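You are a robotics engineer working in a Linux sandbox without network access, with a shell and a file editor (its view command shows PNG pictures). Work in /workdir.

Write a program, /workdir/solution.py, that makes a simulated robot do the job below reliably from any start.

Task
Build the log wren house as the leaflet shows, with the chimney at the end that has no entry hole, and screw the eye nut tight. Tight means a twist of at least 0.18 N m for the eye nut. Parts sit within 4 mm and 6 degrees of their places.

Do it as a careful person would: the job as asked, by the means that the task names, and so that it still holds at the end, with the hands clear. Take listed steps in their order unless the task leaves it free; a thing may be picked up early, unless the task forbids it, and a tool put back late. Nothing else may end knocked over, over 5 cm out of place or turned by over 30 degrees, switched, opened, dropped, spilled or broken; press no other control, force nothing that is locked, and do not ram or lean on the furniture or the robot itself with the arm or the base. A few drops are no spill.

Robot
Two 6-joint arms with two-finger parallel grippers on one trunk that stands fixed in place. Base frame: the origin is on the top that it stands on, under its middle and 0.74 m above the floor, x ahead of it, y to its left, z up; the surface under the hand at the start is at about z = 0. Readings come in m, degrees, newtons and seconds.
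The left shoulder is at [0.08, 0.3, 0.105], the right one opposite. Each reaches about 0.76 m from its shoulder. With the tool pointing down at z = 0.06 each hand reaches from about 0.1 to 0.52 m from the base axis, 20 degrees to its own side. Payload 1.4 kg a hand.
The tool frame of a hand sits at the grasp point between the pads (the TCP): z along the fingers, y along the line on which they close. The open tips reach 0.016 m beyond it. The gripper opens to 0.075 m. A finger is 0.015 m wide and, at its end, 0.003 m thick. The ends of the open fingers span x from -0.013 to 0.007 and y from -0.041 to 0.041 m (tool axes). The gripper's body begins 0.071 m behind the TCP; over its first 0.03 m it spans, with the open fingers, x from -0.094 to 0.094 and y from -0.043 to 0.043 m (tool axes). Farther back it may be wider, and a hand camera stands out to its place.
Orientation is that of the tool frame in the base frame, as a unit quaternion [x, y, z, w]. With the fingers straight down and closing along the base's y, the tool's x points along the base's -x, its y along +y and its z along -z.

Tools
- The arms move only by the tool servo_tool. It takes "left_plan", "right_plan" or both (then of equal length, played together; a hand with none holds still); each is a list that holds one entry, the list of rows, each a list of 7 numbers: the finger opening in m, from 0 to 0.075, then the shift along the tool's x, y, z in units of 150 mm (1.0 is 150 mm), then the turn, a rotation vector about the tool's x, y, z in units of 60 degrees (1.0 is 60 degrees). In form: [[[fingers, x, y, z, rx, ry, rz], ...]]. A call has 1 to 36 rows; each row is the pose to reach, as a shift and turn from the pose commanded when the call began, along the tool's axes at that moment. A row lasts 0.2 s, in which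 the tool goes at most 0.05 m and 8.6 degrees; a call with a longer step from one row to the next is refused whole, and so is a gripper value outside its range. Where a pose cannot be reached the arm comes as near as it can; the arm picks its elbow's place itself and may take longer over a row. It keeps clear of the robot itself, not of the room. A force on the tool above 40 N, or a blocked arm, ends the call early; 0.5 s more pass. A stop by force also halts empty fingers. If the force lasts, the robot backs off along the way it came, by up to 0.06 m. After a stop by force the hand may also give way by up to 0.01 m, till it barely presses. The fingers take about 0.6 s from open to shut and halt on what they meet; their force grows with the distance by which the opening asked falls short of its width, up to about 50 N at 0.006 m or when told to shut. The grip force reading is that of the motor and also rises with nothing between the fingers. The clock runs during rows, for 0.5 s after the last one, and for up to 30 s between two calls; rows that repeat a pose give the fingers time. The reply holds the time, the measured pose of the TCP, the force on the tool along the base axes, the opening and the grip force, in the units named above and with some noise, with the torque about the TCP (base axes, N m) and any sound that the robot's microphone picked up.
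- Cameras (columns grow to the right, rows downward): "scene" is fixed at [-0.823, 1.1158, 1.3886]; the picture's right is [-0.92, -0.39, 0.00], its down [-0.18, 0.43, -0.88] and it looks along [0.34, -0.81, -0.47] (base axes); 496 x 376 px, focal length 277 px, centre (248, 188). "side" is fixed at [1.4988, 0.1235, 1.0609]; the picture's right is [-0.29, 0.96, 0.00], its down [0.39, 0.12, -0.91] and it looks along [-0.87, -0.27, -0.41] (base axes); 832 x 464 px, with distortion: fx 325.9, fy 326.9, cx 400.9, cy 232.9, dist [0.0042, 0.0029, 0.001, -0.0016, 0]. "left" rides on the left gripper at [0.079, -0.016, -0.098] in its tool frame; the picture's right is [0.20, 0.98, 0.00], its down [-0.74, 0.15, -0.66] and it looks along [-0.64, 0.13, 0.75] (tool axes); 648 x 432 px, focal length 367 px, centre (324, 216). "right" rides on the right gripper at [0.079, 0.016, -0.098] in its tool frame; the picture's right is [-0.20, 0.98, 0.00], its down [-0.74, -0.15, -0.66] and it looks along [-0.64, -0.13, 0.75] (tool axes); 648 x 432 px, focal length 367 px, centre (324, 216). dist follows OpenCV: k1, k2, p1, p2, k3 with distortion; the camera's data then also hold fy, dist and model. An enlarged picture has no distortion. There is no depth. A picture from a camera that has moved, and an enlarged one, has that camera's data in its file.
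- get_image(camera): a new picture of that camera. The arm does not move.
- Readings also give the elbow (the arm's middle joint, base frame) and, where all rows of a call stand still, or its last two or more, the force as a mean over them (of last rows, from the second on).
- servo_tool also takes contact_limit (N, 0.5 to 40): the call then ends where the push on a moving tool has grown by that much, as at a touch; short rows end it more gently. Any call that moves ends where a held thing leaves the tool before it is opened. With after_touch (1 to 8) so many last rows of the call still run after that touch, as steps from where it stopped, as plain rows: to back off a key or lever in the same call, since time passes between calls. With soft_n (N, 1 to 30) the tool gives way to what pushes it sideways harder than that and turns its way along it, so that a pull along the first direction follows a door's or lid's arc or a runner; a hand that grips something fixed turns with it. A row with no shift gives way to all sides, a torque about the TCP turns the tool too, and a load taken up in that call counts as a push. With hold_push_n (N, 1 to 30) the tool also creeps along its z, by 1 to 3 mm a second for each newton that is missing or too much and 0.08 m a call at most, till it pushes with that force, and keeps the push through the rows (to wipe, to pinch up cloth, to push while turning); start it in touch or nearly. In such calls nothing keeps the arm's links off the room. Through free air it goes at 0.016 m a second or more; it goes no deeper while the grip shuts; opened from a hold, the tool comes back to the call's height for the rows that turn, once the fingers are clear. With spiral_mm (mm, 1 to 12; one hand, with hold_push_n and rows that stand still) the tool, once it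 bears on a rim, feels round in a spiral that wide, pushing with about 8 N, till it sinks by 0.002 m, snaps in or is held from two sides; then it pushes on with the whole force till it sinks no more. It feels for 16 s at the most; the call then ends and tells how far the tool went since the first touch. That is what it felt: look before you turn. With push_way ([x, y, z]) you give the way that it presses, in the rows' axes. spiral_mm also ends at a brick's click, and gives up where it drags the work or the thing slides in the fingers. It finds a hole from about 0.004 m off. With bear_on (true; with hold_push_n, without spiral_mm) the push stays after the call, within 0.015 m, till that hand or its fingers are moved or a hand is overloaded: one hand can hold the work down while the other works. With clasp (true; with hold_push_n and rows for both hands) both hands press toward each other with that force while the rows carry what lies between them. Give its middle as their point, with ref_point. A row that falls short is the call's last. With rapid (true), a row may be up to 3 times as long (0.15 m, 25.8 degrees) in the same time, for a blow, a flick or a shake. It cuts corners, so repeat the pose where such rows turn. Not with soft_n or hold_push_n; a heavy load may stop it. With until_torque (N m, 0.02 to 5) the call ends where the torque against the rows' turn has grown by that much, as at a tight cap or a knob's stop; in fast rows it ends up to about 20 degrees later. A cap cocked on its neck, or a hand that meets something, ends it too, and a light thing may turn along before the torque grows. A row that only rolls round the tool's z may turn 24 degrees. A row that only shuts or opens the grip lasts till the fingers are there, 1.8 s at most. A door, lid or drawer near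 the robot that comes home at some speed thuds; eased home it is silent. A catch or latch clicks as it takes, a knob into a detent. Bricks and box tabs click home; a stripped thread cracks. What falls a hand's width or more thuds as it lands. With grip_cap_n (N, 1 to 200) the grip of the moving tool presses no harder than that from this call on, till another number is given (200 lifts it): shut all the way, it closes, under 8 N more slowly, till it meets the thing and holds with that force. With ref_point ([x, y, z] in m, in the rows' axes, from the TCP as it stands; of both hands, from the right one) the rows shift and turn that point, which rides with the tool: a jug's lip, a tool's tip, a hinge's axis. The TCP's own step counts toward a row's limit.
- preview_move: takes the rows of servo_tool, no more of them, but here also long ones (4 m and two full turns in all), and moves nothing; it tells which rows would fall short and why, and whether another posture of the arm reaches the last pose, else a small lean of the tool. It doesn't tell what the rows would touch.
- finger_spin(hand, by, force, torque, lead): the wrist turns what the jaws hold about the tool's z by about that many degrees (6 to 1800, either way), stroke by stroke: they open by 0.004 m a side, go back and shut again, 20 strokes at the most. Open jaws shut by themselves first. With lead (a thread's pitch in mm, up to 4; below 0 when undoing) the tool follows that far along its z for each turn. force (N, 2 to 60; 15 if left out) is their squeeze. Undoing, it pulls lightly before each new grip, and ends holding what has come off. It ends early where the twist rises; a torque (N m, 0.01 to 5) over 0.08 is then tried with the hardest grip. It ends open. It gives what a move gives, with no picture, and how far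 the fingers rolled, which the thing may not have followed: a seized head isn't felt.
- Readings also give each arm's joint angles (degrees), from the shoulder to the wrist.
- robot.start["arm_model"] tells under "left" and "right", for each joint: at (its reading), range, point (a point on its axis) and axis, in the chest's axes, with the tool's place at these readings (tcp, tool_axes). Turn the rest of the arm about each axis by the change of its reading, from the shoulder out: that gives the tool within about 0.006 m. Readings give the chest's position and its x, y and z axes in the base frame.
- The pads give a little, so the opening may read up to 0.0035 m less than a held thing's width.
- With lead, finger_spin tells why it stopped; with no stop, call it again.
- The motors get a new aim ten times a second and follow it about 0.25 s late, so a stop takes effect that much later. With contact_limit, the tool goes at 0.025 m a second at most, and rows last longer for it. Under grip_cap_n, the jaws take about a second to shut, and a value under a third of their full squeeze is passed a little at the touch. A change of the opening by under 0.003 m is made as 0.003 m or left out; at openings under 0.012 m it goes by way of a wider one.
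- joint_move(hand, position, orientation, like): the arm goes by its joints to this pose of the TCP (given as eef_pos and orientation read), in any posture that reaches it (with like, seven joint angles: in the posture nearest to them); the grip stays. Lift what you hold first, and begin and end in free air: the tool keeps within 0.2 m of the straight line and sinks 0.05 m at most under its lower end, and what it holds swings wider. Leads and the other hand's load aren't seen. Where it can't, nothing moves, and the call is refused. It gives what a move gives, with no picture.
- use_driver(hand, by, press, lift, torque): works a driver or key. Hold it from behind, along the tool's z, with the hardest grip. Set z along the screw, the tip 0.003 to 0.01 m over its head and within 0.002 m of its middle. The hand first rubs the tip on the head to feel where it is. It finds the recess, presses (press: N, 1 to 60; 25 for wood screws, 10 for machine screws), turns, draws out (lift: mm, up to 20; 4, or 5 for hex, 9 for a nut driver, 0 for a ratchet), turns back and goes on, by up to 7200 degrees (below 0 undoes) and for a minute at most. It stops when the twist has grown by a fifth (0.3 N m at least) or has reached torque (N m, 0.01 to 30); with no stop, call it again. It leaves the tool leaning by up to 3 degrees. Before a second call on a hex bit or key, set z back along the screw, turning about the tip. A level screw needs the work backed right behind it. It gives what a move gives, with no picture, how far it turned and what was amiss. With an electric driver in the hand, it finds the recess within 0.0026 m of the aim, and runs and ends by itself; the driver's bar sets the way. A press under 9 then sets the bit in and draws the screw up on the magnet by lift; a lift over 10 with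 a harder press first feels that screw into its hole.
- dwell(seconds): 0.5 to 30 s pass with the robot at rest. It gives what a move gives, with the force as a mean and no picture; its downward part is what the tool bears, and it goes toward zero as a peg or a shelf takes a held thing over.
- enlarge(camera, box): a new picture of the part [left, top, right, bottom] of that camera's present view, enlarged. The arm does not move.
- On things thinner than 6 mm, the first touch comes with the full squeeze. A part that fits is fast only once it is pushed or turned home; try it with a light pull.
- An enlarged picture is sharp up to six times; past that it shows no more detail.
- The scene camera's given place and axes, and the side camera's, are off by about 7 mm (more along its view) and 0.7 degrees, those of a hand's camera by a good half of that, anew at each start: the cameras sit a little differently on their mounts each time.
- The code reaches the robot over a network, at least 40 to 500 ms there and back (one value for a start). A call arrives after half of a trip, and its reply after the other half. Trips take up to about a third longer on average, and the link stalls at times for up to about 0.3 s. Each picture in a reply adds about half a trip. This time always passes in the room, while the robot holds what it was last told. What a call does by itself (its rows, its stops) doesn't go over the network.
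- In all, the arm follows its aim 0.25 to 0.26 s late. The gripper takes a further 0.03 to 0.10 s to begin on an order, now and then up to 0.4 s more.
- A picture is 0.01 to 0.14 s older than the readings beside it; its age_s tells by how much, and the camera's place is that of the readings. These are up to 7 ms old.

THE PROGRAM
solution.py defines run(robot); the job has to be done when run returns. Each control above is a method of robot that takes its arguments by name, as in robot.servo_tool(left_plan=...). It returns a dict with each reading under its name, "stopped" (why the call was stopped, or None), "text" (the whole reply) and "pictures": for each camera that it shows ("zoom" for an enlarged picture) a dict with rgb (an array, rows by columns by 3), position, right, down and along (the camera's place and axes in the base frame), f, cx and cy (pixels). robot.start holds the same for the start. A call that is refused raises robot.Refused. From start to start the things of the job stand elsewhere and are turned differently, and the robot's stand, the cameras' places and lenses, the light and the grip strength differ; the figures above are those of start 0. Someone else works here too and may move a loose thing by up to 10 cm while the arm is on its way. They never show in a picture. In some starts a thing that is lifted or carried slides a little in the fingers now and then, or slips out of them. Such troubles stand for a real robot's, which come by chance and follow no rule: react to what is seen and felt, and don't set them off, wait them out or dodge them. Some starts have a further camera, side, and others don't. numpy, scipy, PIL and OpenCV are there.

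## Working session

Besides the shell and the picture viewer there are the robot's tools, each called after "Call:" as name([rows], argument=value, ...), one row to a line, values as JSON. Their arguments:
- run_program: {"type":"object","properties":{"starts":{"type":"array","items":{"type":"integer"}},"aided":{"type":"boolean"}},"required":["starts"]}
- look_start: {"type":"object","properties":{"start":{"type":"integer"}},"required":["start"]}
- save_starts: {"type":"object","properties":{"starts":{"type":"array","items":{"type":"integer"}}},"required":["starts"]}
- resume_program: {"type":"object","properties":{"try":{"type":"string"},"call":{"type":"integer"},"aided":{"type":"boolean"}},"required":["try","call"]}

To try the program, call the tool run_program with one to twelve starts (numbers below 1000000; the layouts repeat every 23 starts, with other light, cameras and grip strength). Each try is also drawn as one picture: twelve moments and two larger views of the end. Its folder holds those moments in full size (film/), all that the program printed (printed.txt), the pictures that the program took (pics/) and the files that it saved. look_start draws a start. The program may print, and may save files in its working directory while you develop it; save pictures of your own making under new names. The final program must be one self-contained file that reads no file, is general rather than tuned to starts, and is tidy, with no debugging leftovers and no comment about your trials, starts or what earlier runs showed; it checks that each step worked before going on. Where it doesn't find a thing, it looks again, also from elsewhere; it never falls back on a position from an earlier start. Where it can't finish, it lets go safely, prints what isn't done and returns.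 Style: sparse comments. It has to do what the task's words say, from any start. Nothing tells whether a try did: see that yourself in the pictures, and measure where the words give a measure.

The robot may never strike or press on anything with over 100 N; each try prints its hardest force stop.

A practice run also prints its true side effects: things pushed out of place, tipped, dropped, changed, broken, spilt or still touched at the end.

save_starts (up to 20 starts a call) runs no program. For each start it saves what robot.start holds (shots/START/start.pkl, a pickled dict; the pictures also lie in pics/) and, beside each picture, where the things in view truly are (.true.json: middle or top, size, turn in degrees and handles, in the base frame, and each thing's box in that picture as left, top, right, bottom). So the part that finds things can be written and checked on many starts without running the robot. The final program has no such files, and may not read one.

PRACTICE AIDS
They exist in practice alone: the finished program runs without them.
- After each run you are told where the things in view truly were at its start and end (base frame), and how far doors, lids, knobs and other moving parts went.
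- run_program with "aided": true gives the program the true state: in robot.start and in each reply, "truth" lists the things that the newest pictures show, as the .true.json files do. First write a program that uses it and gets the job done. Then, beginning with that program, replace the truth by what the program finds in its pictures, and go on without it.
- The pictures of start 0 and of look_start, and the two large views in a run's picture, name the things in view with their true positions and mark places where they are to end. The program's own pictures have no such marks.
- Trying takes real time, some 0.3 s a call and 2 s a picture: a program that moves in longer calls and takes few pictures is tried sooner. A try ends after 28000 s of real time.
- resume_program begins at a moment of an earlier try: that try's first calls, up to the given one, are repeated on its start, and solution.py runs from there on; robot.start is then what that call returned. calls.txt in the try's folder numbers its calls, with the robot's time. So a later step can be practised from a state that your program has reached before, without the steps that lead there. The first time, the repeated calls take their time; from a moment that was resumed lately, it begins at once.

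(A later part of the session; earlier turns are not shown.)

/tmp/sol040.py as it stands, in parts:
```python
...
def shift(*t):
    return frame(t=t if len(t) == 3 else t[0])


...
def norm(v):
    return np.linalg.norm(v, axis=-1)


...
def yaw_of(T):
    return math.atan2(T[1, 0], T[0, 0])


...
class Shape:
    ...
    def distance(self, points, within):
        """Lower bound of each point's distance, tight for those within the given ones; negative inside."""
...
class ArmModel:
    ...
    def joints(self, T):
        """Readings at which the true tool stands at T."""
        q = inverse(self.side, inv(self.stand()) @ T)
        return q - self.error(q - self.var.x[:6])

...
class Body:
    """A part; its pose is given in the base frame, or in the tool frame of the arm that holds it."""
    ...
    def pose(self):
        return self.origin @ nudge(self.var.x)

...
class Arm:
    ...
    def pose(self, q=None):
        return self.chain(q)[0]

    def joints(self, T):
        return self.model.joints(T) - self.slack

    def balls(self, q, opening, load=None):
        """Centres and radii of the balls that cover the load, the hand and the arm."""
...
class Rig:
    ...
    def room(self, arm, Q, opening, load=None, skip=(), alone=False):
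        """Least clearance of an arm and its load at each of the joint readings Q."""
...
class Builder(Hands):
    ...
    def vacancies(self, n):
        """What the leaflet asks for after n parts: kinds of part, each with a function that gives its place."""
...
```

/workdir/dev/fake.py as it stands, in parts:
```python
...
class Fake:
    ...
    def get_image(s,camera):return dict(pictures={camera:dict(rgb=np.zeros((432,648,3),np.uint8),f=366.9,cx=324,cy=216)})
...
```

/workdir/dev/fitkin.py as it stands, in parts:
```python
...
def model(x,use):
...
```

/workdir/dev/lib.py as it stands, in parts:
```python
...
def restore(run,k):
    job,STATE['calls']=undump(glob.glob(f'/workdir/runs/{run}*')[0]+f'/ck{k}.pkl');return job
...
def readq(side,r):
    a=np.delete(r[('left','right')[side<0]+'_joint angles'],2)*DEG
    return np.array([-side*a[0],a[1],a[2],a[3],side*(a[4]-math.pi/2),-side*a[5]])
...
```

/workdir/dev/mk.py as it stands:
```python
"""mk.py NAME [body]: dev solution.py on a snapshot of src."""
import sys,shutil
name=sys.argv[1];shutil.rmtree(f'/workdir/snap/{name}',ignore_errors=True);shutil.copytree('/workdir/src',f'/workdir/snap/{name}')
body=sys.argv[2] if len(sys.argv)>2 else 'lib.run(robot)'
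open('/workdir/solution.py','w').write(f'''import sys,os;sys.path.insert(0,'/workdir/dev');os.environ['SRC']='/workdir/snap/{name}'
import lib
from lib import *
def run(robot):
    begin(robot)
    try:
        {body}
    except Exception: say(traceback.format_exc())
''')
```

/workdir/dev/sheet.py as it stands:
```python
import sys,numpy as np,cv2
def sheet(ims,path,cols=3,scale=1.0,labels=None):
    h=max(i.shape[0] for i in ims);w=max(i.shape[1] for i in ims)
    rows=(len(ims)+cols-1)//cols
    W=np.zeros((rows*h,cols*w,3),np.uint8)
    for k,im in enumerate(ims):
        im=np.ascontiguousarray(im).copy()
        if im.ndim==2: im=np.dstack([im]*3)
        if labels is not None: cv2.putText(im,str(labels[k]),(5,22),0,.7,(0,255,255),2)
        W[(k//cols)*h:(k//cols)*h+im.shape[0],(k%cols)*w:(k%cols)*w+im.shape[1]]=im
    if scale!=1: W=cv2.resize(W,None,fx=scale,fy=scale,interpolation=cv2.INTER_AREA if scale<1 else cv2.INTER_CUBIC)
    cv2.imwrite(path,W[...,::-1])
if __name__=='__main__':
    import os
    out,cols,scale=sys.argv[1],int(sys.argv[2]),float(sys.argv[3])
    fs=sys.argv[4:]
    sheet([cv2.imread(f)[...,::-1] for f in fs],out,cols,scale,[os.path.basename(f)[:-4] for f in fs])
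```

Call:
resume_program(try="040_start115", call=749, aided=true)

```text
start 115: the program ran to its end; ended at 1277 s after 1 calls; force stops 0; side effects: wh nut is still touched; picture: runs/041_start115/film.png
truly, at the start (base frame, m): notched log middle [0.189, 0.142, 0.011], turned -93.0 degrees; notched log middle [0.239, 0.179, 0.011], turned -84.0 degrees; notched log middle [0.314, 0.175, 0.011], turned -80.0 degrees; notched log middle [0.379, 0.177, 0.011], turned -89.0 degrees; notched log middle [0.04, -0.159, 0.011], turned 167.0 degrees; notched log middle [0.425, 0.161, 0.011], turned -89.0 degrees; notched log middle [0.561, 0.18, 0.011], turned -112.0 degrees; notched log middle [0.287, -0.218, 0.011], turned -91.0 degrees; notched log middle [0.481, -0.257, 0.011], turned -84.0 degrees; notched log middle [0.33, -0.219, 0.011], turned -91.0 degrees; notched log middle [0.381, -0.23, 0.011], turned -87.0 degrees; notched log middle [0.43, -0.223, 0.011], turned -90.0 degrees; entry gable middle [0.476, 0.365, 0.035], turned 8.0 degrees; plain gable middle [0.523, -0.056, 0.035], turned 87.0 degrees; roof board middle [0.282, 0.341, 0.011], turned -90.0 degrees; roof board middle [0.274, -0.387, 0.011], turned -85.0 degrees
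truly, at the end (base frame, m): notched log middle [0.391, -0.022, 0.05], turned -90.0 degrees; notched log middle [0.28, -0.024, 0.027], turned -90.0 degrees; notched log middle [0.337, 0.034, 0.062], turned 0.0 degrees; notched log middle [0.335, 0.032, 0.039], turned 0.0 degrees; notched log middle [0.337, -0.075, 0.084], turned -1.0 degrees; notched log middle [0.281, -0.022, 0.05], turned -90.0 degrees; notched log middle [0.338, 0.035, 0.084], turned -1.0 degrees; notched log middle [0.39, -0.024, 0.027], turned -90.0 degrees; notched log middle [0.283, -0.02, 0.073], turned 90.0 degrees; notched log middle [0.337, -0.076, 0.062], turned 180.0 degrees; notched log middle [0.335, -0.078, 0.039], turned 180.0 degrees; notched log middle [0.393, -0.021, 0.073], turned -90.0 degrees; entry gable middle [0.282, -0.02, 0.122], turned -91.0 degrees; plain gable middle [0.393, -0.02, 0.119], turned 89.0 degrees; roof board middle [0.339, 0.036, 0.131], turned -88.0 degrees; roof board middle [0.335, -0.088, 0.126], turned -105.0 degrees
stopped None
clock 1276.4
left_eef_pos [0.3124, 0.0829, 0.262]
left_orientation [0.028, 0.823, -0.54, 0.173]
left_ft_force [-0.9, 0.2, 0.1]
left_ft_torque [0.02, 0.04, 0.01]
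left_grip_width 0.0751
left_grip_force 0.1
left_joint angles [13.7, -15.6, 0.0, 114.6, 28.8, 35.6, 38.1]
left_elbow [0.0099, 0.3121, 0.3589]
right_eef_pos [0.1818, -0.2034, 0.0663]
right_orientation [-0.261, 0.954, -0.02, -0.146]
right_ft_force [0.5, 0.2, -3.2]
right_ft_torque [0.03, -0.04, -0.04]
right_grip_width 0.02
right_grip_force 49.7
right_joint angles [34.1, 1.8, 0.0, 121.7, 73.1, 86.8, 3.1]
right_elbow [0.0842, -0.284, 0.3691]
chest position [-0.0001, -0.0001, 0.1049]
chest axes [[1.0, 0.0, 0.0], [0.0, 1.0, 0.0], [0.0, 0.0, 1.0]]
head pan, tilt [-4.6, 61.2]
{'name': 'entry gable', 'centre': [0.282, -0.02, 0.122], 'size': [0.16, 0.021, 0.069], 'yaw': -91.0, 'tilt': 4, 'foot_top_z': [0.084, 0.16]}
{'name': 'plain gable', 'centre': [0.393, -0.02, 0.119], 'size': [0.16, 0.021, 0.069], 'yaw': 89.0, 'tilt': 0, 'foot_top_z': [0.085, 0.154]}
{'name': 'roof board', 'centre': [0.339, 0.036, 0.131], 'size': [0.105, 0.18, 0.021], 'yaw': -88.0, 'tilt': 33, 'foot_top_z': [0.091, 0.172]}
{'name': 'roof board', 'centre': [0.335, -0.088, 0.126], 'size': [0.105, 0.18, 0.021], 'yaw': -105.0, 'tilt': 37, 'foot_top_z': [0.08, 0.171]}
```

```bash
cd /workdir && cat > solution.py <<'E'
import pickle
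def run(robot):
    for k,v in robot.start.items():
        if k not in ('pictures','truth','arm_model'):print(k,v)
    r=robot.get_image(camera='scene')
    for t in r['truth']:
        if 'log' not in t['name']:print(t)
    robot.get_image(camera='left');robot.get_image(camera='right')
E
cat src/a_geo.py | sed -n 60,159p
```

```text
def unit(v):
    v = np.asarray(v, float)
    return v / np.maximum(np.linalg.norm(v, axis=-1, keepdims=True), 1e-12)


def norm(v):
    return np.linalg.norm(v, axis=-1)


def cross(a, b):
    return np.stack([a[..., 1] * b[..., 2] - a[..., 2] * b[..., 1],
                     a[..., 2] * b[..., 0] - a[..., 0] * b[..., 2],
                     a[..., 0] * b[..., 1] - a[..., 1] * b[..., 0]], -1)


def wrap(a, period=2 * math.pi):
    return (a + period / 2) % period - period / 2


def yaw_of(T):
    return math.atan2(T[1, 0], T[0, 0])


def flat(x, y, yaw, z=0.0):
    return frame(about(2, yaw), np.stack(np.broadcast_arrays(x, y, z), -1))


def blend(A, B, t):
    R = rot(t * rotvec(B[:3, :3] @ A[:3, :3].T)) @ A[:3, :3]
    return frame(R, A[:3, 3] + t * (B[:3, 3] - A[:3, 3]))


def gap(A, B):
    return norm(A[:3, 3] - B[:3, 3]), norm(rotvec(A[:3, :3] @ B[:3, :3].T))


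def twists(T):
    """Base-frame twists of small shifts along and turns about the axes of T."""
    R = T[:3, :3]
    return np.block([[R, cross(T[:3, 3], R.T).T], [np.zeros((3, 3)), R]])


# ---------------------------------------------------------------- kinematics

UPPER, FORE, FORE_UP, WRIST = 0.264, 0.245, 0.060, 0.074
TCP_FROM_WRIST = np.array([0.044, 0.0, 0.1662])
TOOL_AHEAD = np.array([[0, 0, 1], [0, 1, 0], [-1, 0, 0]], float)


def joint_limits(side):
    base = (-173, 148) if side > 0 else (-148, 173)
    return np.array([base, (-88, 118), (2, 175), (-88, 88), (-88, 88), (-118, 118)]).T * DEG


def forward(side, q):
    """Tool pose, and a point and the axis of each joint."""
    q = np.moveaxis(q, -1, 0)
    R1 = about(2, q[0])
    R3 = R1 @ about(1, q[1] + q[2] - math.pi / 2)
    R4 = R3 @ about(1, q[3])
    R5 = R4 @ about(2, q[4])
    R = R5 @ about(0, q[5]) @ TOOL_AHEAD
    p1 = R1[..., 2] * 0.105 + (0.06, 0.3 * side, 0)
    p2 = p1 + R1[..., 0] * 0.02
    p3 = p2 + UPPER * (R1 @ about(1, q[1]))[..., 2]
    p4 = p3 + R3 @ (FORE, 0, FORE_UP)
    p5 = p4 + WRIST * R4[..., 0]
    axes = np.stack([R1[..., 2], R1[..., 1], R1[..., 1], R1[..., 1], R4[..., 2], R5[..., 0]], -2)
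    return frame(R, p5 + R @ TCP_FROM_WRIST), np.stack([p1, p2, p3, p4, p5, p5], -2), axes


def inverse(side, T):
    """Joint angles for one tool pose or a stack of them; NaN where out of reach."""
    R = T[..., :3, :3]
    w = T[..., :3, 3] - R @ TCP_FROM_WRIST - (0.06, 0.3 * side, 0.105)
    q1 = np.arctan2(w[..., 1], w[..., 0])
    c, s = np.cos(q1), np.sin(q1)
    out = R[..., 0, 2] * c + R[..., 1, 2] * s
    across = R[..., 1, :] * c[..., None] - R[..., 0, :] * s[..., None]
    pitch = wrap(np.arctan2(-R[..., 2, 2], out) - 1) + 1
    q5 = np.arcsin(np.clip(across[..., 2], -1, 1))
    q6 = np.arctan2(across[..., 0], across[..., 1])
    r = np.hypot(w[..., 0], w[..., 1]) - 0.02 - WRIST * np.cos(pitch)
    z = w[..., 2] + WRIST * np.sin(pitch)
    d, fore = np.hypot(r, z), math.hypot(FORE, FORE_UP)
    with np.errstate(invalid="ignore"):
        q2 = np.arctan2(r, z) - np.arccos((UPPER ** 2 + d * d - fore ** 2) / (2 * UPPER * d))
        q3 = np.arccos((d * d - UPPER ** 2 - fore ** 2) / (2 * UPPER * fore)) + math.atan2(FORE_UP, FORE)
    return np.stack([q1, q2, q3, pitch - q2 - q3 + math.pi / 2, q5, q6], -1)


def leeway(side, q):
    """Angle left to the nearest joint limit; the elbow is kept off its straight line."""
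    low, high = joint_limits(side)
    low[2] = 24 * DEG
    return np.nan_to_num(np.minimum(q - low, high - q).min(-1), nan=-1.0)
```

Call:
resume_program(try="040_start115", call=741, aided=true)

```text
start 115: the program ran to its end; ended at 1265 s after 3 calls; force stops 0; side effects: wh roof2 is still touched; picture: runs/042_start115/film.png
truly, at the start (base frame, m): notched log middle [0.189, 0.142, 0.011], turned -93.0 degrees; notched log middle [0.239, 0.179, 0.011], turned -84.0 degrees; notched log middle [0.314, 0.175, 0.011], turned -80.0 degrees; notched log middle [0.379, 0.177, 0.011], turned -89.0 degrees; notched log middle [0.04, -0.159, 0.011], turned 167.0 degrees; notched log middle [0.425, 0.161, 0.011], turned -89.0 degrees; notched log middle [0.561, 0.18, 0.011], turned -112.0 degrees; notched log middle [0.287, -0.218, 0.011], turned -91.0 degrees; notched log middle [0.481, -0.257, 0.011], turned -84.0 degrees; notched log middle [0.33, -0.219, 0.011], turned -91.0 degrees; notched log middle [0.381, -0.23, 0.011], turned -87.0 degrees; notched log middle [0.43, -0.223, 0.011], turned -90.0 degrees; entry gable middle [0.476, 0.365, 0.035], turned 8.0 degrees; plain gable middle [0.523, -0.056, 0.035], turned 87.0 degrees; roof board middle [0.282, 0.341, 0.011], turned -90.0 degrees; roof board middle [0.274, -0.387, 0.011], turned -85.0 degrees
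truly, at the end (base frame, m): notched log middle [0.39, -0.024, 0.05], turned -90.0 degrees; notched log middle [0.28, -0.024, 0.027], turned -90.0 degrees; notched log middle [0.336, 0.031, 0.062], turned 0.0 degrees; notched log middle [0.335, 0.031, 0.039], turned 0.0 degrees; notched log middle [0.336, -0.079, 0.084], turned 0.0 degrees; notched log middle [0.28, -0.024, 0.05], turned -90.0 degrees; notched log middle [0.336, 0.031, 0.084], turned 0.0 degrees; notched log middle [0.39, -0.025, 0.027], turned -90.0 degrees; notched log middle [0.281, -0.025, 0.073], turned 90.0 degrees; notched log middle [0.336, -0.079, 0.062], turned -180.0 degrees; notched log middle [0.334, -0.079, 0.039], turned 180.0 degrees; notched log middle [0.391, -0.024, 0.073], turned -90.0 degrees; entry gable middle [0.281, -0.024, 0.119], turned -90.0 degrees; plain gable middle [0.391, -0.024, 0.119], turned 90.0 degrees; roof board middle [0.336, 0.032, 0.128], turned -90.0 degrees; roof board middle [0.335, -0.08, 0.129], turned -90.0 degrees
stopped None
text clock: 1264.5
left_eef_pos: [0.3124, 0.0829, 0.2618]
left_orientation: [0.028, 0.823, -0.54, 0.173]
left_ft_force: [-0.8, 0.3, 0.1]
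left_mean force: [0.47, 0.54, 0.2]
left_ft_torque: [0.05, 0.0, 0.03]
left_grip_width: 0.0751
left_grip_force: 0.1
left_joint angles: [13.7, -15.6, 0.0, 114.5, 28.9, 35.7, 38.0]
left_elbow: [0.0101, 0.3121, 0.359]
right_eef_pos: [0.179, -0.207, 0.0716]
right_orientation: [-0.251, 0.956, -0.021, -0.148]
right_ft_force: [1.4, -1.0, 5.1]
right_mean force: [0.26, -1.12, 4.35]
right_ft_torque: [0.42, -0.29, -0.05]
right_grip_width: 0.04
right_grip_force: 0.1
right_joint angles: [33.5, 0.8, 0.0, 121.6, 74.5, 86.8, 3.5]
right_elbow: [0.0799, -0.2871, 0.3691]
right joints allow a turn about the tool's z of: [120.0, -130.0]
chest position: [-0.0001, -0.0001, 0.1049]
chest axes: [[1.0, 0.0, 0.0], [0.0, 1.0, 0.0], [0.0, 0.0, 1.0]]
head pan, tilt: [-4.6, 61.2]
clock 1264.5
left_eef_pos [0.3124, 0.0829, 0.2618]
left_orientation [0.028, 0.823, -0.54, 0.173]
left_ft_force [-0.8, 0.3, 0.1]
left_mean force [0.47, 0.54, 0.2]
left_ft_torque [0.05, 0.0, 0.03]
left_grip_width 0.0751
left_grip_force 0.1
left_joint angles [13.7, -15.6, 0.0, 114.5, 28.9, 35.7, 38.0]
left_elbow [0.0101, 0.3121, 0.359]
right_eef_pos [0.179, -0.207, 0.0716]
right_orientation [-0.251, 0.956, -0.021, -0.148]
right_ft_force [1.4, -1.0, 5.1]
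right_mean force [0.26, -1.12, 4.35]
right_ft_torque [0.42, -0.29, -0.05]
right_grip_width 0.04
right_grip_force 0.1
right_joint angles [33.5, 0.8, 0.0, 121.6, 74.5, 86.8, 3.5]
right_elbow [0.0799, -0.2871, 0.3691]
right joints allow a turn about the tool's z of [120.0, -130.0]
chest position [-0.0001, -0.0001, 0.1049]
chest axes [[1.0, 0.0, 0.0], [0.0, 1.0, 0.0], [0.0, 0.0, 1.0]]
head pan, tilt [-4.6, 61.2]
{'name': 'entry gable', 'centre': [0.281, -0.024, 0.119], 'size': [0.16, 0.021, 0.069], 'yaw': -90.0, 'tilt': 0, 'foot_top_z': [0.085, 0.154]}
{'name': 'plain gable', 'centre': [0.391, -0.024, 0.119], 'size': [0.16, 0.021, 0.069], 'yaw': 90.0, 'tilt': 0, 'foot_top_z': [0.085, 0.154]}
{'name': 'roof board', 'centre': [0.336, 0.032, 0.128], 'size': [0.105, 0.18, 0.021], 'yaw': -90.0, 'tilt': 35, 'foot_top_z': [0.089, 0.167]}
{'name': 'roof board', 'centre': [0.335, -0.08, 0.129], 'size': [0.105, 0.18, 0.021], 'yaw': -90.0, 'tilt': 35, 'foot_top_z': [0.088, 0.17]}
```

```bash
cd /workdir; grep -n "def hand_balls" -B12 -A48 src/b_shapes.py; ls runs/042_start115/pics
```

```text
224-        r = (outer - inner) / 2 + 0.3
225-        count = int((7 - back) / max(5, 1.6 * r)) + 1
226-        balls += [(x, (inner + outer) / 2, z, r) for x in np.linspace(back + r, 7 - r, count)]
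227-    return np.array(balls) * MM
228-
229-
230-FINGER_BALLS = finger_balls()
231-PALM_BALLS = np.array([(x, y, -74, 14) for x in np.linspace(-84, -3, 6) for y in (-31, -10, 10, 31)]) * MM
232-WRIST_BALLS = np.array([(-44, 0, z, 31) for z in (-100, -130, -160, -185)] + [(-80, 0, -95, 19), (85, -16, -108, 17)]
233-                       + [(x, -0.15 * x - 3, 0.1 * x - 118, 7) for x in range(-8, 70, 12)]) * MM
234-
235-
236:def hand_balls(opening):
237-    finger = FINGER_BALLS + (0, opening / 2, 0, 0)
238-    return np.r_[finger, finger * (1, -1, 1, 1), PALM_BALLS]
239-
240-
241-def guard_gap(side, T, points):
242-    """How far the hand is from where the robot's own guard halts it before the trunk, a shoulder or its upper arm."""
243-    shoulder, elbow = points[:, 1], points[:, 2]
244-    fixed = np.array([(0, 0, 50), (0, 0, 90), (60, -300 * side, 50), (60, -300 * side, 105)]) * MM
245-    core = [shoulder - 0.05 * EZ] + [shoulder + t * (elbow - shoulder) for t in (0, 0.15, 0.3, 0.45)]
246-    core = (np.stack(np.broadcast_arrays(*core, *fixed), 1) - T[:, None, :3, 3]) @ T[:, :3, :3] / MM
247-    boxes = ((-81, -61, -200), (5, 61, -47)), ((-5, -43, -60), (5, 43, 11))
248-    gaps = [norm(core - np.clip(core, *b)) for b in boxes] + [norm(core - (81, -16 * side, -108)) - 17]
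249-    return (np.min(gaps, axis=0) - (50, 54, 53, 45, 50, 57, 42, 66, 75)).min(1) * MM
250-
251-
252-def arm_balls(side, T, points, axes):
253-    """Centres and radii of balls that cover an arm behind its fingers."""
254-    shoulder, elbow, wrist, hand = (points[..., k, :] for k in (1, 2, 3, 4))
255-    motor = hand + 0.062 * axes[..., 4, :]
256-    links = [(motor, 0.04), (motor + 0.3 * (wrist - hand), 0.042), (wrist, 0.043), (elbow, 0.06)]
257-    links += [(elbow + t * (wrist - elbow), 0.044) for t in (0.2, 0.4, 0.6, 0.8)]
258-    links += [(shoulder + t * (elbow - shoulder), 0.05) for t in (0.3, 0.55, 0.8)]
259-    centres = np.concatenate([put(T, WRIST_BALLS[:, :3] * (1, side, 1)), np.stack([c for c, _ in links], -2)], -2)
260-    return centres, np.r_[WRIST_BALLS[:, 3], [r for _, r in links]]
261-
262-
798_scene.json
798_scene.png
799_left.json
799_left.png
800_right.json
800_right.png
```

View /workdir/runs/042_start115/film/11_1265s.png

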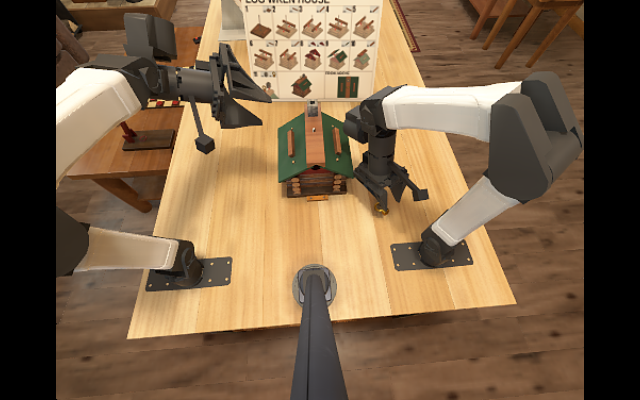

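```bash
cd /workdir && python dev/mk.py a39b "job=Job(robot);job.survey();checkpoint(job)" && cat solution.py && sed -n 1,223p src/b_shapes.py
```

```text
import sys,os;sys.path.insert(0,'/workdir/dev');os.environ['SRC']='/workdir/snap/a39b'
import lib
from lib import *
def run(robot):
    begin(robot)
    try:
        job=Job(robot);job.survey();checkpoint(job)
    except Exception: say(traceback.format_exc())
# ---------------------------------------------------------------- shapes of the parts

class Shape:
    """Convex pieces and marked lines (mm), sampled along their edges."""

    def __init__(self, pieces, marks=(), step=2.0):
        self.pieces = [np.array(p, float) * MM for p in pieces]
        self.planes, edges = [], []
        for k, V in enumerate(self.pieces):
            hull = ConvexHull(V)
            eq = hull.equations
            self.planes.append(eq[np.unique(eq.round(5) + 0.0, axis=0, return_index=True)[1]])
            for i, corners in enumerate(hull.simplices):
                for n, j in enumerate(hull.neighbors[i]):
                    if j > i and eq[i, :3] @ eq[j, :3] < 0.99999:
                        edges.append((*V[np.delete(corners, n)], eq[i, :3], eq[j, :3], k))
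        for line, normal in marks:
            line = np.array(line, float) * MM
            edges += [(a, b, unit(normal), unit(normal), -1) for a, b in zip(line, line[1:])]
        a, b, n1, n2, owner = map(np.array, zip(*edges))
        count = np.ceil(norm(b - a) / (step * MM) - 1e-6).astype(int)
        e = np.repeat(np.arange(len(a)), count)
        t = np.concatenate([(np.arange(n) + 0.5) / n for n in count])
        points = a[e] + t[:, None] * (b - a)[e]
        keep = np.ones(len(e), bool)
        for k, planes in enumerate(self.planes):
            buried = (points @ planes[:, :3].T + planes[:, 3]).max(1) < 2e-5
            keep &= ~buried | (owner[e] == k) | (owner[e] < 0)
        e = e[keep]
        self.points, self.along, self.n1, self.n2 = points[keep], unit(b - a)[e], n1[e], n2[e]
        self.crease = ((n1 * n2).sum(1) < 0.55)[e] | (owner[e] < 0)
        self.length = (norm(b - a) / count)[e]
        self.corners = np.vstack(self.pieces)
        self.low, self.high = self.corners.min(0), self.corners.max(0)
        self.middle = (self.low + self.high) / 2
        self.radius, self.long = norm(self.corners - self.middle).max(), np.eye(3)[np.argmax(self.high - self.low)]
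        self.balls = self.points[np.unique((self.points / (9 * MM)).round(), axis=0, return_index=True)[1]]
        self.bounds = np.c_[np.r_[np.eye(3), -np.eye(3)], np.r_[-self.high, self.low]]
        random = np.random.default_rng(0)
        run = np.cumsum(self.length * (self.points[:, 2] < 0.08))
        some = np.searchsorted(run, (np.arange(64) + random.random(64)) / 64 * run[-1])
        self.centres = np.array([p.mean(0) for p in self.pieces])
        centres = self.centres[np.maximum(owner[e][some], 0)]
        skin, outward = self.points[some], unit(self.n1 + self.n2)[some]
        core = skin - 1.2 * MM * outward + (centres - skin) * 0.7 * random.random((64, 1)) ** 3
        self.probes = np.r_[core, skin + 7 * MM * outward]

    def outlined(self, sight, i=slice(None)):
        """Which edge points show as lines from these directions."""
        f1, f2 = (sight * self.n1[i]).sum(-1), (sight * self.n2[i]).sum(-1)
        return (f1 * f2 < 0) | (self.crease[i] & (np.minimum(f1, f2) > 0.12))

    def distance(self, points, within):
        """Lower bound of each point's distance, tight for those within the given ones; negative inside."""
        d = np.abs(points - self.middle) - (self.high - self.low) / 2
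        d = norm(np.maximum(d, 0)) + np.minimum(d.max(-1), 0)
        near = d < within
        if near.any():
            exact = np.min([(points[near] @ p[:, :3].T + p[:, 3]).max(-1) for p in self.planes], axis=0)
            d[near] = np.maximum(d[near], exact)
        return d


def box(x, y, z):
    spans = [(-v / 2, v / 2) if np.isscalar(v) else v for v in (x, y, z)]
    return np.array(list(itertools.product(*spans)), float)


def circle(radius, n=16):
    t = np.arange(n + 1) * 2 * math.pi / n
    return radius * np.c_[np.cos(t), np.sin(t)]


def prism(outline, axis, *levels):
    return np.vstack([np.insert(np.array(outline, float), axis, v, axis=1) for v in levels])


def lathe(*rings):
    return np.vstack([prism(circle(r)[:-1], 2, z) for r, z in rings])


def square(side):
    return side / 2 * np.array([(-1, -1), (1, -1), (1, 1), (-1, 1), (-1, -1)])


DIM = dict(
    log_l=80, log_w=10.35, log_h=10.55, log_e=2.42, notch_c=55, notch_w=22.5, floor=5.35,
    base_x=84.65, base_y=84.55, base_z=14.9, sill_z=16.6, sill_c=55, rod_r=2.8, rod_z=180, washer=8,
    cleat_l=59.4, cleat_w=13.7, cleat_z=7.5, cleat_x=85.9, cleat_y=85.9,
    gable_l=79.6, gable_t=10.25, eave=12.4, apex=68.25, gable_n=5.5, gable_c=55, gable_w=22.5,
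    peg_s=59.2, peg_r=3.05, peg_l=11.2, entry_z=30.7, entry_r=13.9,
    roof_l=90, roof_w=52.55, roof_t=5.6, handle_l=79.4, handle_w=13.5, handle_z=21.5, handle_y=0,
    hole_c=55.1, hole_y=0, hole_r=3.9,
    ridge_l=92.7, ridge_w=20.6, ridge_h=19.1, ridge_v=12.6, ridge_f=18.3, ridge_r=3.7, stub_x=58, stub_w=9.7,
    stub_z=31, chimney_w=24.3, chimney_h=33.3, flue=11.2,
    collar_r=10.5, collar_h=10.9, ring_z=26.45, ring_r=13.45, wire=3.1,
    fz0=14, fz1=-12.4, fz2=-38, fz3=-54.6, fx0=6.3, fx4=6.6, fb0=-4.3, fb1=-30.3, fb2=-50, fi0=-0.4, fi4=3.6,
    fo0=2.9, fo1=7.5, fo2=18.1, fo3=25)


def log_pieces(d, bottom=None):
    def outline(z):
        y = d["log_w"] * np.maximum(1 - np.abs(z / d["log_h"]) ** d["log_e"], 0) ** (1 / d["log_e"])
        return np.r_[np.c_[y, z], np.c_[-y, z]]
    half = np.r_[0.45 * d["floor"], d["floor"], d["log_h"] * np.array([0.68, 0.82, 0.92, 0.98, 1.0])]
    z = np.r_[0.0, half, -half] if bottom is None else np.r_[half, bottom]
    full, band = outline(z), outline(z[np.abs(z) <= d["floor"]])
    inner, outer = d["notch_c"] - d["notch_w"] / 2, d["notch_c"] + d["notch_w"] / 2
    pieces, marks, w = [prism(full, 0, -inner, inner)], [], outline(half[1:2])[0, 0]
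    for s in (1, -1):
        pieces += [prism(band, 0, s * inner, s * outer), prism(full, 0, s * outer, s * d["log_l"])]
        for x, up in itertools.product((inner, outer), (1, -1) if bottom is None else (1,)):
            marks.append(([(s * x, -w, up * d["floor"]), (s * x, w, up * d["floor"])], EZ * up))
    return pieces, marks


def base_pieces(d):
    pieces = [box(2 * d["base_x"], 2 * d["base_y"], (0, d["base_z"])),
              lathe((d["rod_r"], d["base_z"]), (d["rod_r"], d["rod_z"] - 1.5), (d["rod_r"] - 1, d["rod_z"]))]
    marks = [(prism(circle(d["washer"]), 2, d["base_z"] + 1), EZ)]
    for s in (1, -1):
        at = np.array([0, s * d["sill_c"], d["sill_z"]])
        sill, lines = log_pieces(d, bottom=d["base_z"] - d["sill_z"])
        pieces += [p + at for p in sill]
        marks += [(line + at, normal) for line, normal in lines]
    return pieces, marks


def plate_pieces(d):
    return base_pieces(d)[0][:1] + cleat_pieces(d)[0], []


def cleat_pieces(d):
    out, z = np.array([0, d["cleat_w"]]), (0, d["cleat_z"])
    return [p for s in (1, -1) for p in (box(s * (d["cleat_x"] + out), d["cleat_l"], z),
                                         box(d["cleat_l"], s * (d["cleat_y"] + out), z))], []


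def gable_pieces(d, entry):
    end, n, t = d["gable_l"], d["gable_n"], d["gable_t"]
    inner, outer = d["gable_c"] - d["gable_w"] / 2, d["gable_c"] + d["gable_w"] / 2
    slope = math.atan2(d["apex"] - d["eave"], end)
    pieces = [prism([(-end, n), (end, n), (end, d["eave"]), (0, d["apex"]), (-end, d["eave"])], 1, -t, t),
              box(2 * inner, 2 * t, (0, n))]
    marks = []
    for s in (1, -1):
        peg = lathe((d["peg_r"], 0), (d["peg_r"], d["peg_l"] - 0.8), (d["peg_r"] - 0.8, d["peg_l"]))
        pieces += [box((s * outer, s * end), 2 * t, (0, n)),
                   (peg + EX * s * d["peg_s"]) @ rot(EY * s * slope).T + EZ * d["apex"]]
        if entry:
            marks.append((prism(circle(d["entry_r"], 24) + (0, d["entry_z"]), 1, s * t), EY * s))
    return pieces, marks


def roof_pieces(d):
    w, z = d["handle_w"] / 2, d["handle_z"]
    section = np.array([(s * y, h) for s in (1, -1) for y, h in ((w, d["roof_t"]), (w, z - 2), (w - 2, z))])
    handle = prism(section + (d["handle_y"], 0), 0, -d["handle_l"] / 2, d["handle_l"] / 2)
    holes = [(prism(circle(d["hole_r"]) + (s * d["hole_c"], d["hole_y"]), 2, d["roof_t"]), EZ) for s in (1, -1)]
    return [box(2 * d["roof_l"], 2 * d["roof_w"], (0, d["roof_t"])), handle], holes


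def ridge_pieces(d):
    w, h = d["ridge_w"], d["ridge_h"]
    halves = [prism([(0, d["ridge_v"]), (s * d["ridge_f"], 0), (s * w, 0), (s * w, h), (0, h)],
                    0, -d["ridge_l"], d["ridge_l"]) for s in (1, -1)]
    stub = box(d["stub_w"], d["stub_w"], (h, d["stub_z"])) + EX * d["stub_x"]
    return halves + [stub], [(prism(circle(d["ridge_r"]), 2, h), EZ)]


def chimney_pieces(d):
    w, h = d["chimney_w"], d["chimney_h"]
    return [box(w, w, (0, h))], [(prism(square(d["flue"]), 2, z), EZ * s) for z, s in ((0, -1), (h, 1))]


def nut_pieces(d):
    r, h = d["collar_r"], d["collar_h"]
    wire = circle(d["wire"], 12)[:-1]
    hoops = [np.c_[c * (d["ring_r"] + wire[:, 0]), wire[:, 1], d["ring_z"] + s * (d["ring_r"] + wire[:, 0])]
             for c, s in circle(1)]
    collar = lathe((r - 0.8, 0), (r, 0.8), (r, h - 0.8), (r - 0.8, h))
    return [collar] + [np.r_[a, b] for a, b in zip(hoops, hoops[1:])], [(prism(circle(3.3), 2, 0), -EZ)]


def finger_pieces(d, side):
    def section(z, back, outer):
        t = (d["fz0"] - z) / 78
        front, inner = d["fx0"] + t * (d["fx4"] - d["fx0"]), d["fi0"] + t * (d["fi4"] - d["fi0"])
        return box((back, front), (side * inner, side * outer), (z, z))
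    levels = [section(d["fz0"], d["fb0"], d["fo0"]), section(d["fz1"], d["fb1"], d["fo1"]),
              section(d["fz2"], d["fb2"], d["fo2"]), section(d["fz3"], -94, d["fo3"]), section(-62, -94, d["fo3"])]
    return [np.r_[a, b] for a, b in zip(levels, levels[1:])], []


def robot_pieces(d):
    mast = [lathe((24, 0), (24, 700)), lathe((58, 0), (58, 22))]
    return mast + [box((-40, 48), (s * 205, s * 395), (0, 5)) + EX * 60 for s in (1, -1)], []


def leaflet_pieces(d, back):
    return [prism([(0, 0), (back, 0), (160, 261), (160, 262)], 1, -210, 210)], []


def unseen_pieces(d):
    """Where things may stand before the table has been looked at."""
    return [box((0, 750), 940, (0, 60)), box((260, 360), 100, (0, 185)), box((570, 800), 600, (0, 270))], []


BUILD = dict(leaflet=lambda d: leaflet_pieces(d, 1), easel=lambda d: leaflet_pieces(d, 300),
             board=lambda d: (roof_pieces(d)[0][:1], []), unseen=unseen_pieces, palm=lambda d: ([box((-95, 10), 128, (-86, -61))], []), stand=robot_pieces,
             finger1=lambda d: finger_pieces(d, 1), finger2=lambda d: finger_pieces(d, -1),
             log=log_pieces, base=base_pieces, plate=plate_pieces, cleats=cleat_pieces, roof=roof_pieces, ridge=ridge_pieces,
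             plain=lambda d: gable_pieces(d, False), entry=lambda d: gable_pieces(d, True),
             chimney=chimney_pieces, nut=nut_pieces, site=lambda d: ([box(186, 194, (-10, 170))], []))
SHAPES = {kind: Shape(*build(DIM), step=1.0 if kind in ("nut", "chimney") else 2.0)
          for kind, build in BUILD.items()}


def finger_balls():
    balls = []
    for z in (14.2, 10, 5, 0, -6, -12, -19, -27, -37, -50):
        back, inner, outer = (np.interp(z, (-55, -38, -12, 14), v) for v in (
            (-94, -52, -30.5, -4.5), (3, 2, 1, 0), (25, 18, 7.5, 3)))
```

Call:
run_program(starts=[115], aided=true)

```text
start 115: the program ran to its end; ended at 87 s after 52 calls; force stops 0; side effects: none; picture: runs/043_start115/film.png
truly, at the start (base frame, m): notched log middle [0.189, 0.142, 0.011], turned -93.0 degrees; notched log middle [0.239, 0.179, 0.011], turned -84.0 degrees; notched log middle [0.314, 0.175, 0.011], turned -80.0 degrees; notched log middle [0.379, 0.177, 0.011], turned -89.0 degrees; notched log middle [0.04, -0.159, 0.011], turned 167.0 degrees; notched log middle [0.425, 0.161, 0.011], turned -89.0 degrees; notched log middle [0.561, 0.18, 0.011], turned -112.0 degrees; notched log middle [0.287, -0.218, 0.011], turned -91.0 degrees; notched log middle [0.481, -0.257, 0.011], turned -84.0 degrees; notched log middle [0.33, -0.219, 0.011], turned -91.0 degrees; notched log middle [0.381, -0.23, 0.011], turned -87.0 degrees; notched log middle [0.43, -0.223, 0.011], turned -90.0 degrees; entry gable middle [0.476, 0.365, 0.035], turned 8.0 degrees; plain gable middle [0.523, -0.056, 0.035], turned 87.0 degrees; roof board middle [0.282, 0.341, 0.011], turned -90.0 degrees; roof board middle [0.274, -0.387, 0.011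], turned -85.0 degrees
truly, at the end (base frame, m): notched log middle [0.189, 0.142, 0.011], turned -93.0 degrees; notched log middle [0.239, 0.179, 0.011], turned -84.0 degrees; notched log middle [0.314, 0.175, 0.011], turned -80.0 degrees; notched log middle [0.379, 0.177, 0.011], turned -89.0 degrees; notched log middle [0.04, -0.159, 0.011], turned 167.0 degrees; notched log middle [0.425, 0.161, 0.011], turned -89.0 degrees; notched log middle [0.561, 0.18, 0.011], turned -112.0 degrees; notched log middle [0.287, -0.218, 0.011], turned -91.0 degrees; notched log middle [0.481, -0.257, 0.011], turned -84.0 degrees; notched log middle [0.33, -0.219, 0.011], turned -91.0 degrees; notched log middle [0.381, -0.23, 0.011], turned -87.0 degrees; notched log middle [0.43, -0.223, 0.011], turned -90.0 degrees; entry gable middle [0.476, 0.365, 0.035], turned 8.0 degrees; plain gable middle [0.523, -0.056, 0.035], turned 87.0 degrees; roof board middle [0.282, 0.341, 0.011], turned -90.0 degrees; roof board middle [0.274, -0.387, 0.011], turned -85.0 degrees
```

```bash
cd /workdir/dev && cat > t62.py <<'E'
from lib import *
job=restore('043_start115',52);arm=job.arms[-1]
print([ (b.kind,(b.pose[:3,3]*1e3).round(1)) for b in job.bodies if b.kind in('base','nut','chimney')],yaw_of(job.base.pose)/DEG)
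job.bodies=[b for b in job.bodies if b.kind in('base','cleats','nut','leaflet')]
for n in range(18):
    kind,aim=job.vacancies(n)[0];job.built.append(Body(kind,aim()));job.bodies.append(job.built[-1])
nut=[b for b in job.bodies if b.kind=='nut'][0]
q=readq(-1,{'right_joint angles':np.array([33.5, 0.8, 0.0, 121.6, 74.5, 86.8, 3.5])})
T=arm.pose(q);print(T)
for dz in (20,10,5,0,-5,-10,-20,-30,-40,-45,-50):
    Q=arm.model.joints(shift(0,0,dz*MM)@T)[None]
    c,r=arm.balls(Q,0.04)
    d=np.min([b.shape.distance(put(inv(b.pose),c[0]),0.2)-r for b in job.built],0)
    print(dz,job.room(arm,Q,0.04,skip=[nut],alone=True)*1e3,d.min()*1e3,put(inv(arm.pose(Q[0])),c[0][d.argmin()])*1e3,r[d.argmin()]*1e3)
for b in job.built[14:16]:
    p=put(inv(T)@b.pose,b.shape.points)*1e3;i=norm(p-np.clip(p,(-94,-43,-101),(10,43,-71))).argsort()[:5];print(p[i], put(inv(T)@b.pose,b.shape.corners[:8])*1e3)
E
python t62.py
```

```text
[('base', array([335.3, -25.4,  -0. ])), ('chimney', array([137.5, -39.4,   0. ])), ('nut', array([ 178.2, -208.5,   12.4]))] -0.043298396449294174
[[-0.83 -0.5  -0.24  0.18]
 [-0.48  0.87 -0.13 -0.21]
 [ 0.27  0.   -0.96  0.07]
 [ 0.    0.    0.    1.  ]]
20 [19.26] 19.26133219287634 [-71.23  32.82 -50.  ] 10.41764705882353
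10 [11.08] 11.0750881630324 [-71.23  32.82 -50.  ] 10.41764705882353
5 [6.98] 6.9819726158177 [-71.23  32.82 -50.  ] 10.41764705882353
0 [4.18] 4.181884175415726 [-71.23  32.82 -50.  ] 10.41764705882353
-5 [6.56] 6.55546063246336 [-71.23  32.82 -50.  ] 10.41764705882353
-10 [2.7] 2.7023477819263007 [-84.  31. -74.] 14.0
-20 [-5.48] -5.4838622474021275 [-84.  31. -74.] 14.0
-30 [-2.82] -2.8237548957661134 [-84.  31. -74.] 14.0
-40 [1.27] 1.2711740037957762 [-105.88    3.9  -166.2 ] 43.0
-45 [-0.11] -0.1099250681012992 [-105.88    3.91 -166.2 ] 43.0
-50 [-0.98] -0.9824062751968496 [-105.88    3.92 -166.2 ] 43.0
[[-135.37  121.48 -121.47]
 [-137.04  120.48 -121.94]
 [-133.71  122.48 -120.99]
 [-138.7   119.48 -122.41]
 [-132.04  123.48 -120.52]] [[-121.22  130.   -117.45]
 [-121.53  132.79 -122.3 ]
 [-179.14  204.33  -70.91]
 [-179.45  207.12  -75.75]
 [-271.09   39.81 -159.93]
 [-271.4    42.6  -164.77]
 [-329.01  114.13 -113.38]
 [-329.32  116.93 -118.22]]
[[-91.58  53.77 -60.18]
 [-91.1   52.37 -58.87]
 [-92.05  55.18 -61.49]
 [-90.63  50.96 -57.55]
 [-92.53  56.59 -62.81]] [[ -90.82   45.99  -46.34]
 [ -88.02   43.22  -50.32]
 [-115.96  120.58 -115.99]
 [-113.17  117.8  -119.97]
 [-240.69  -44.2   -88.82]
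 [-237.89  -46.97  -92.8 ]
 [-265.84   30.38 -158.47]
 [-263.04   27.61 -162.45]]
```

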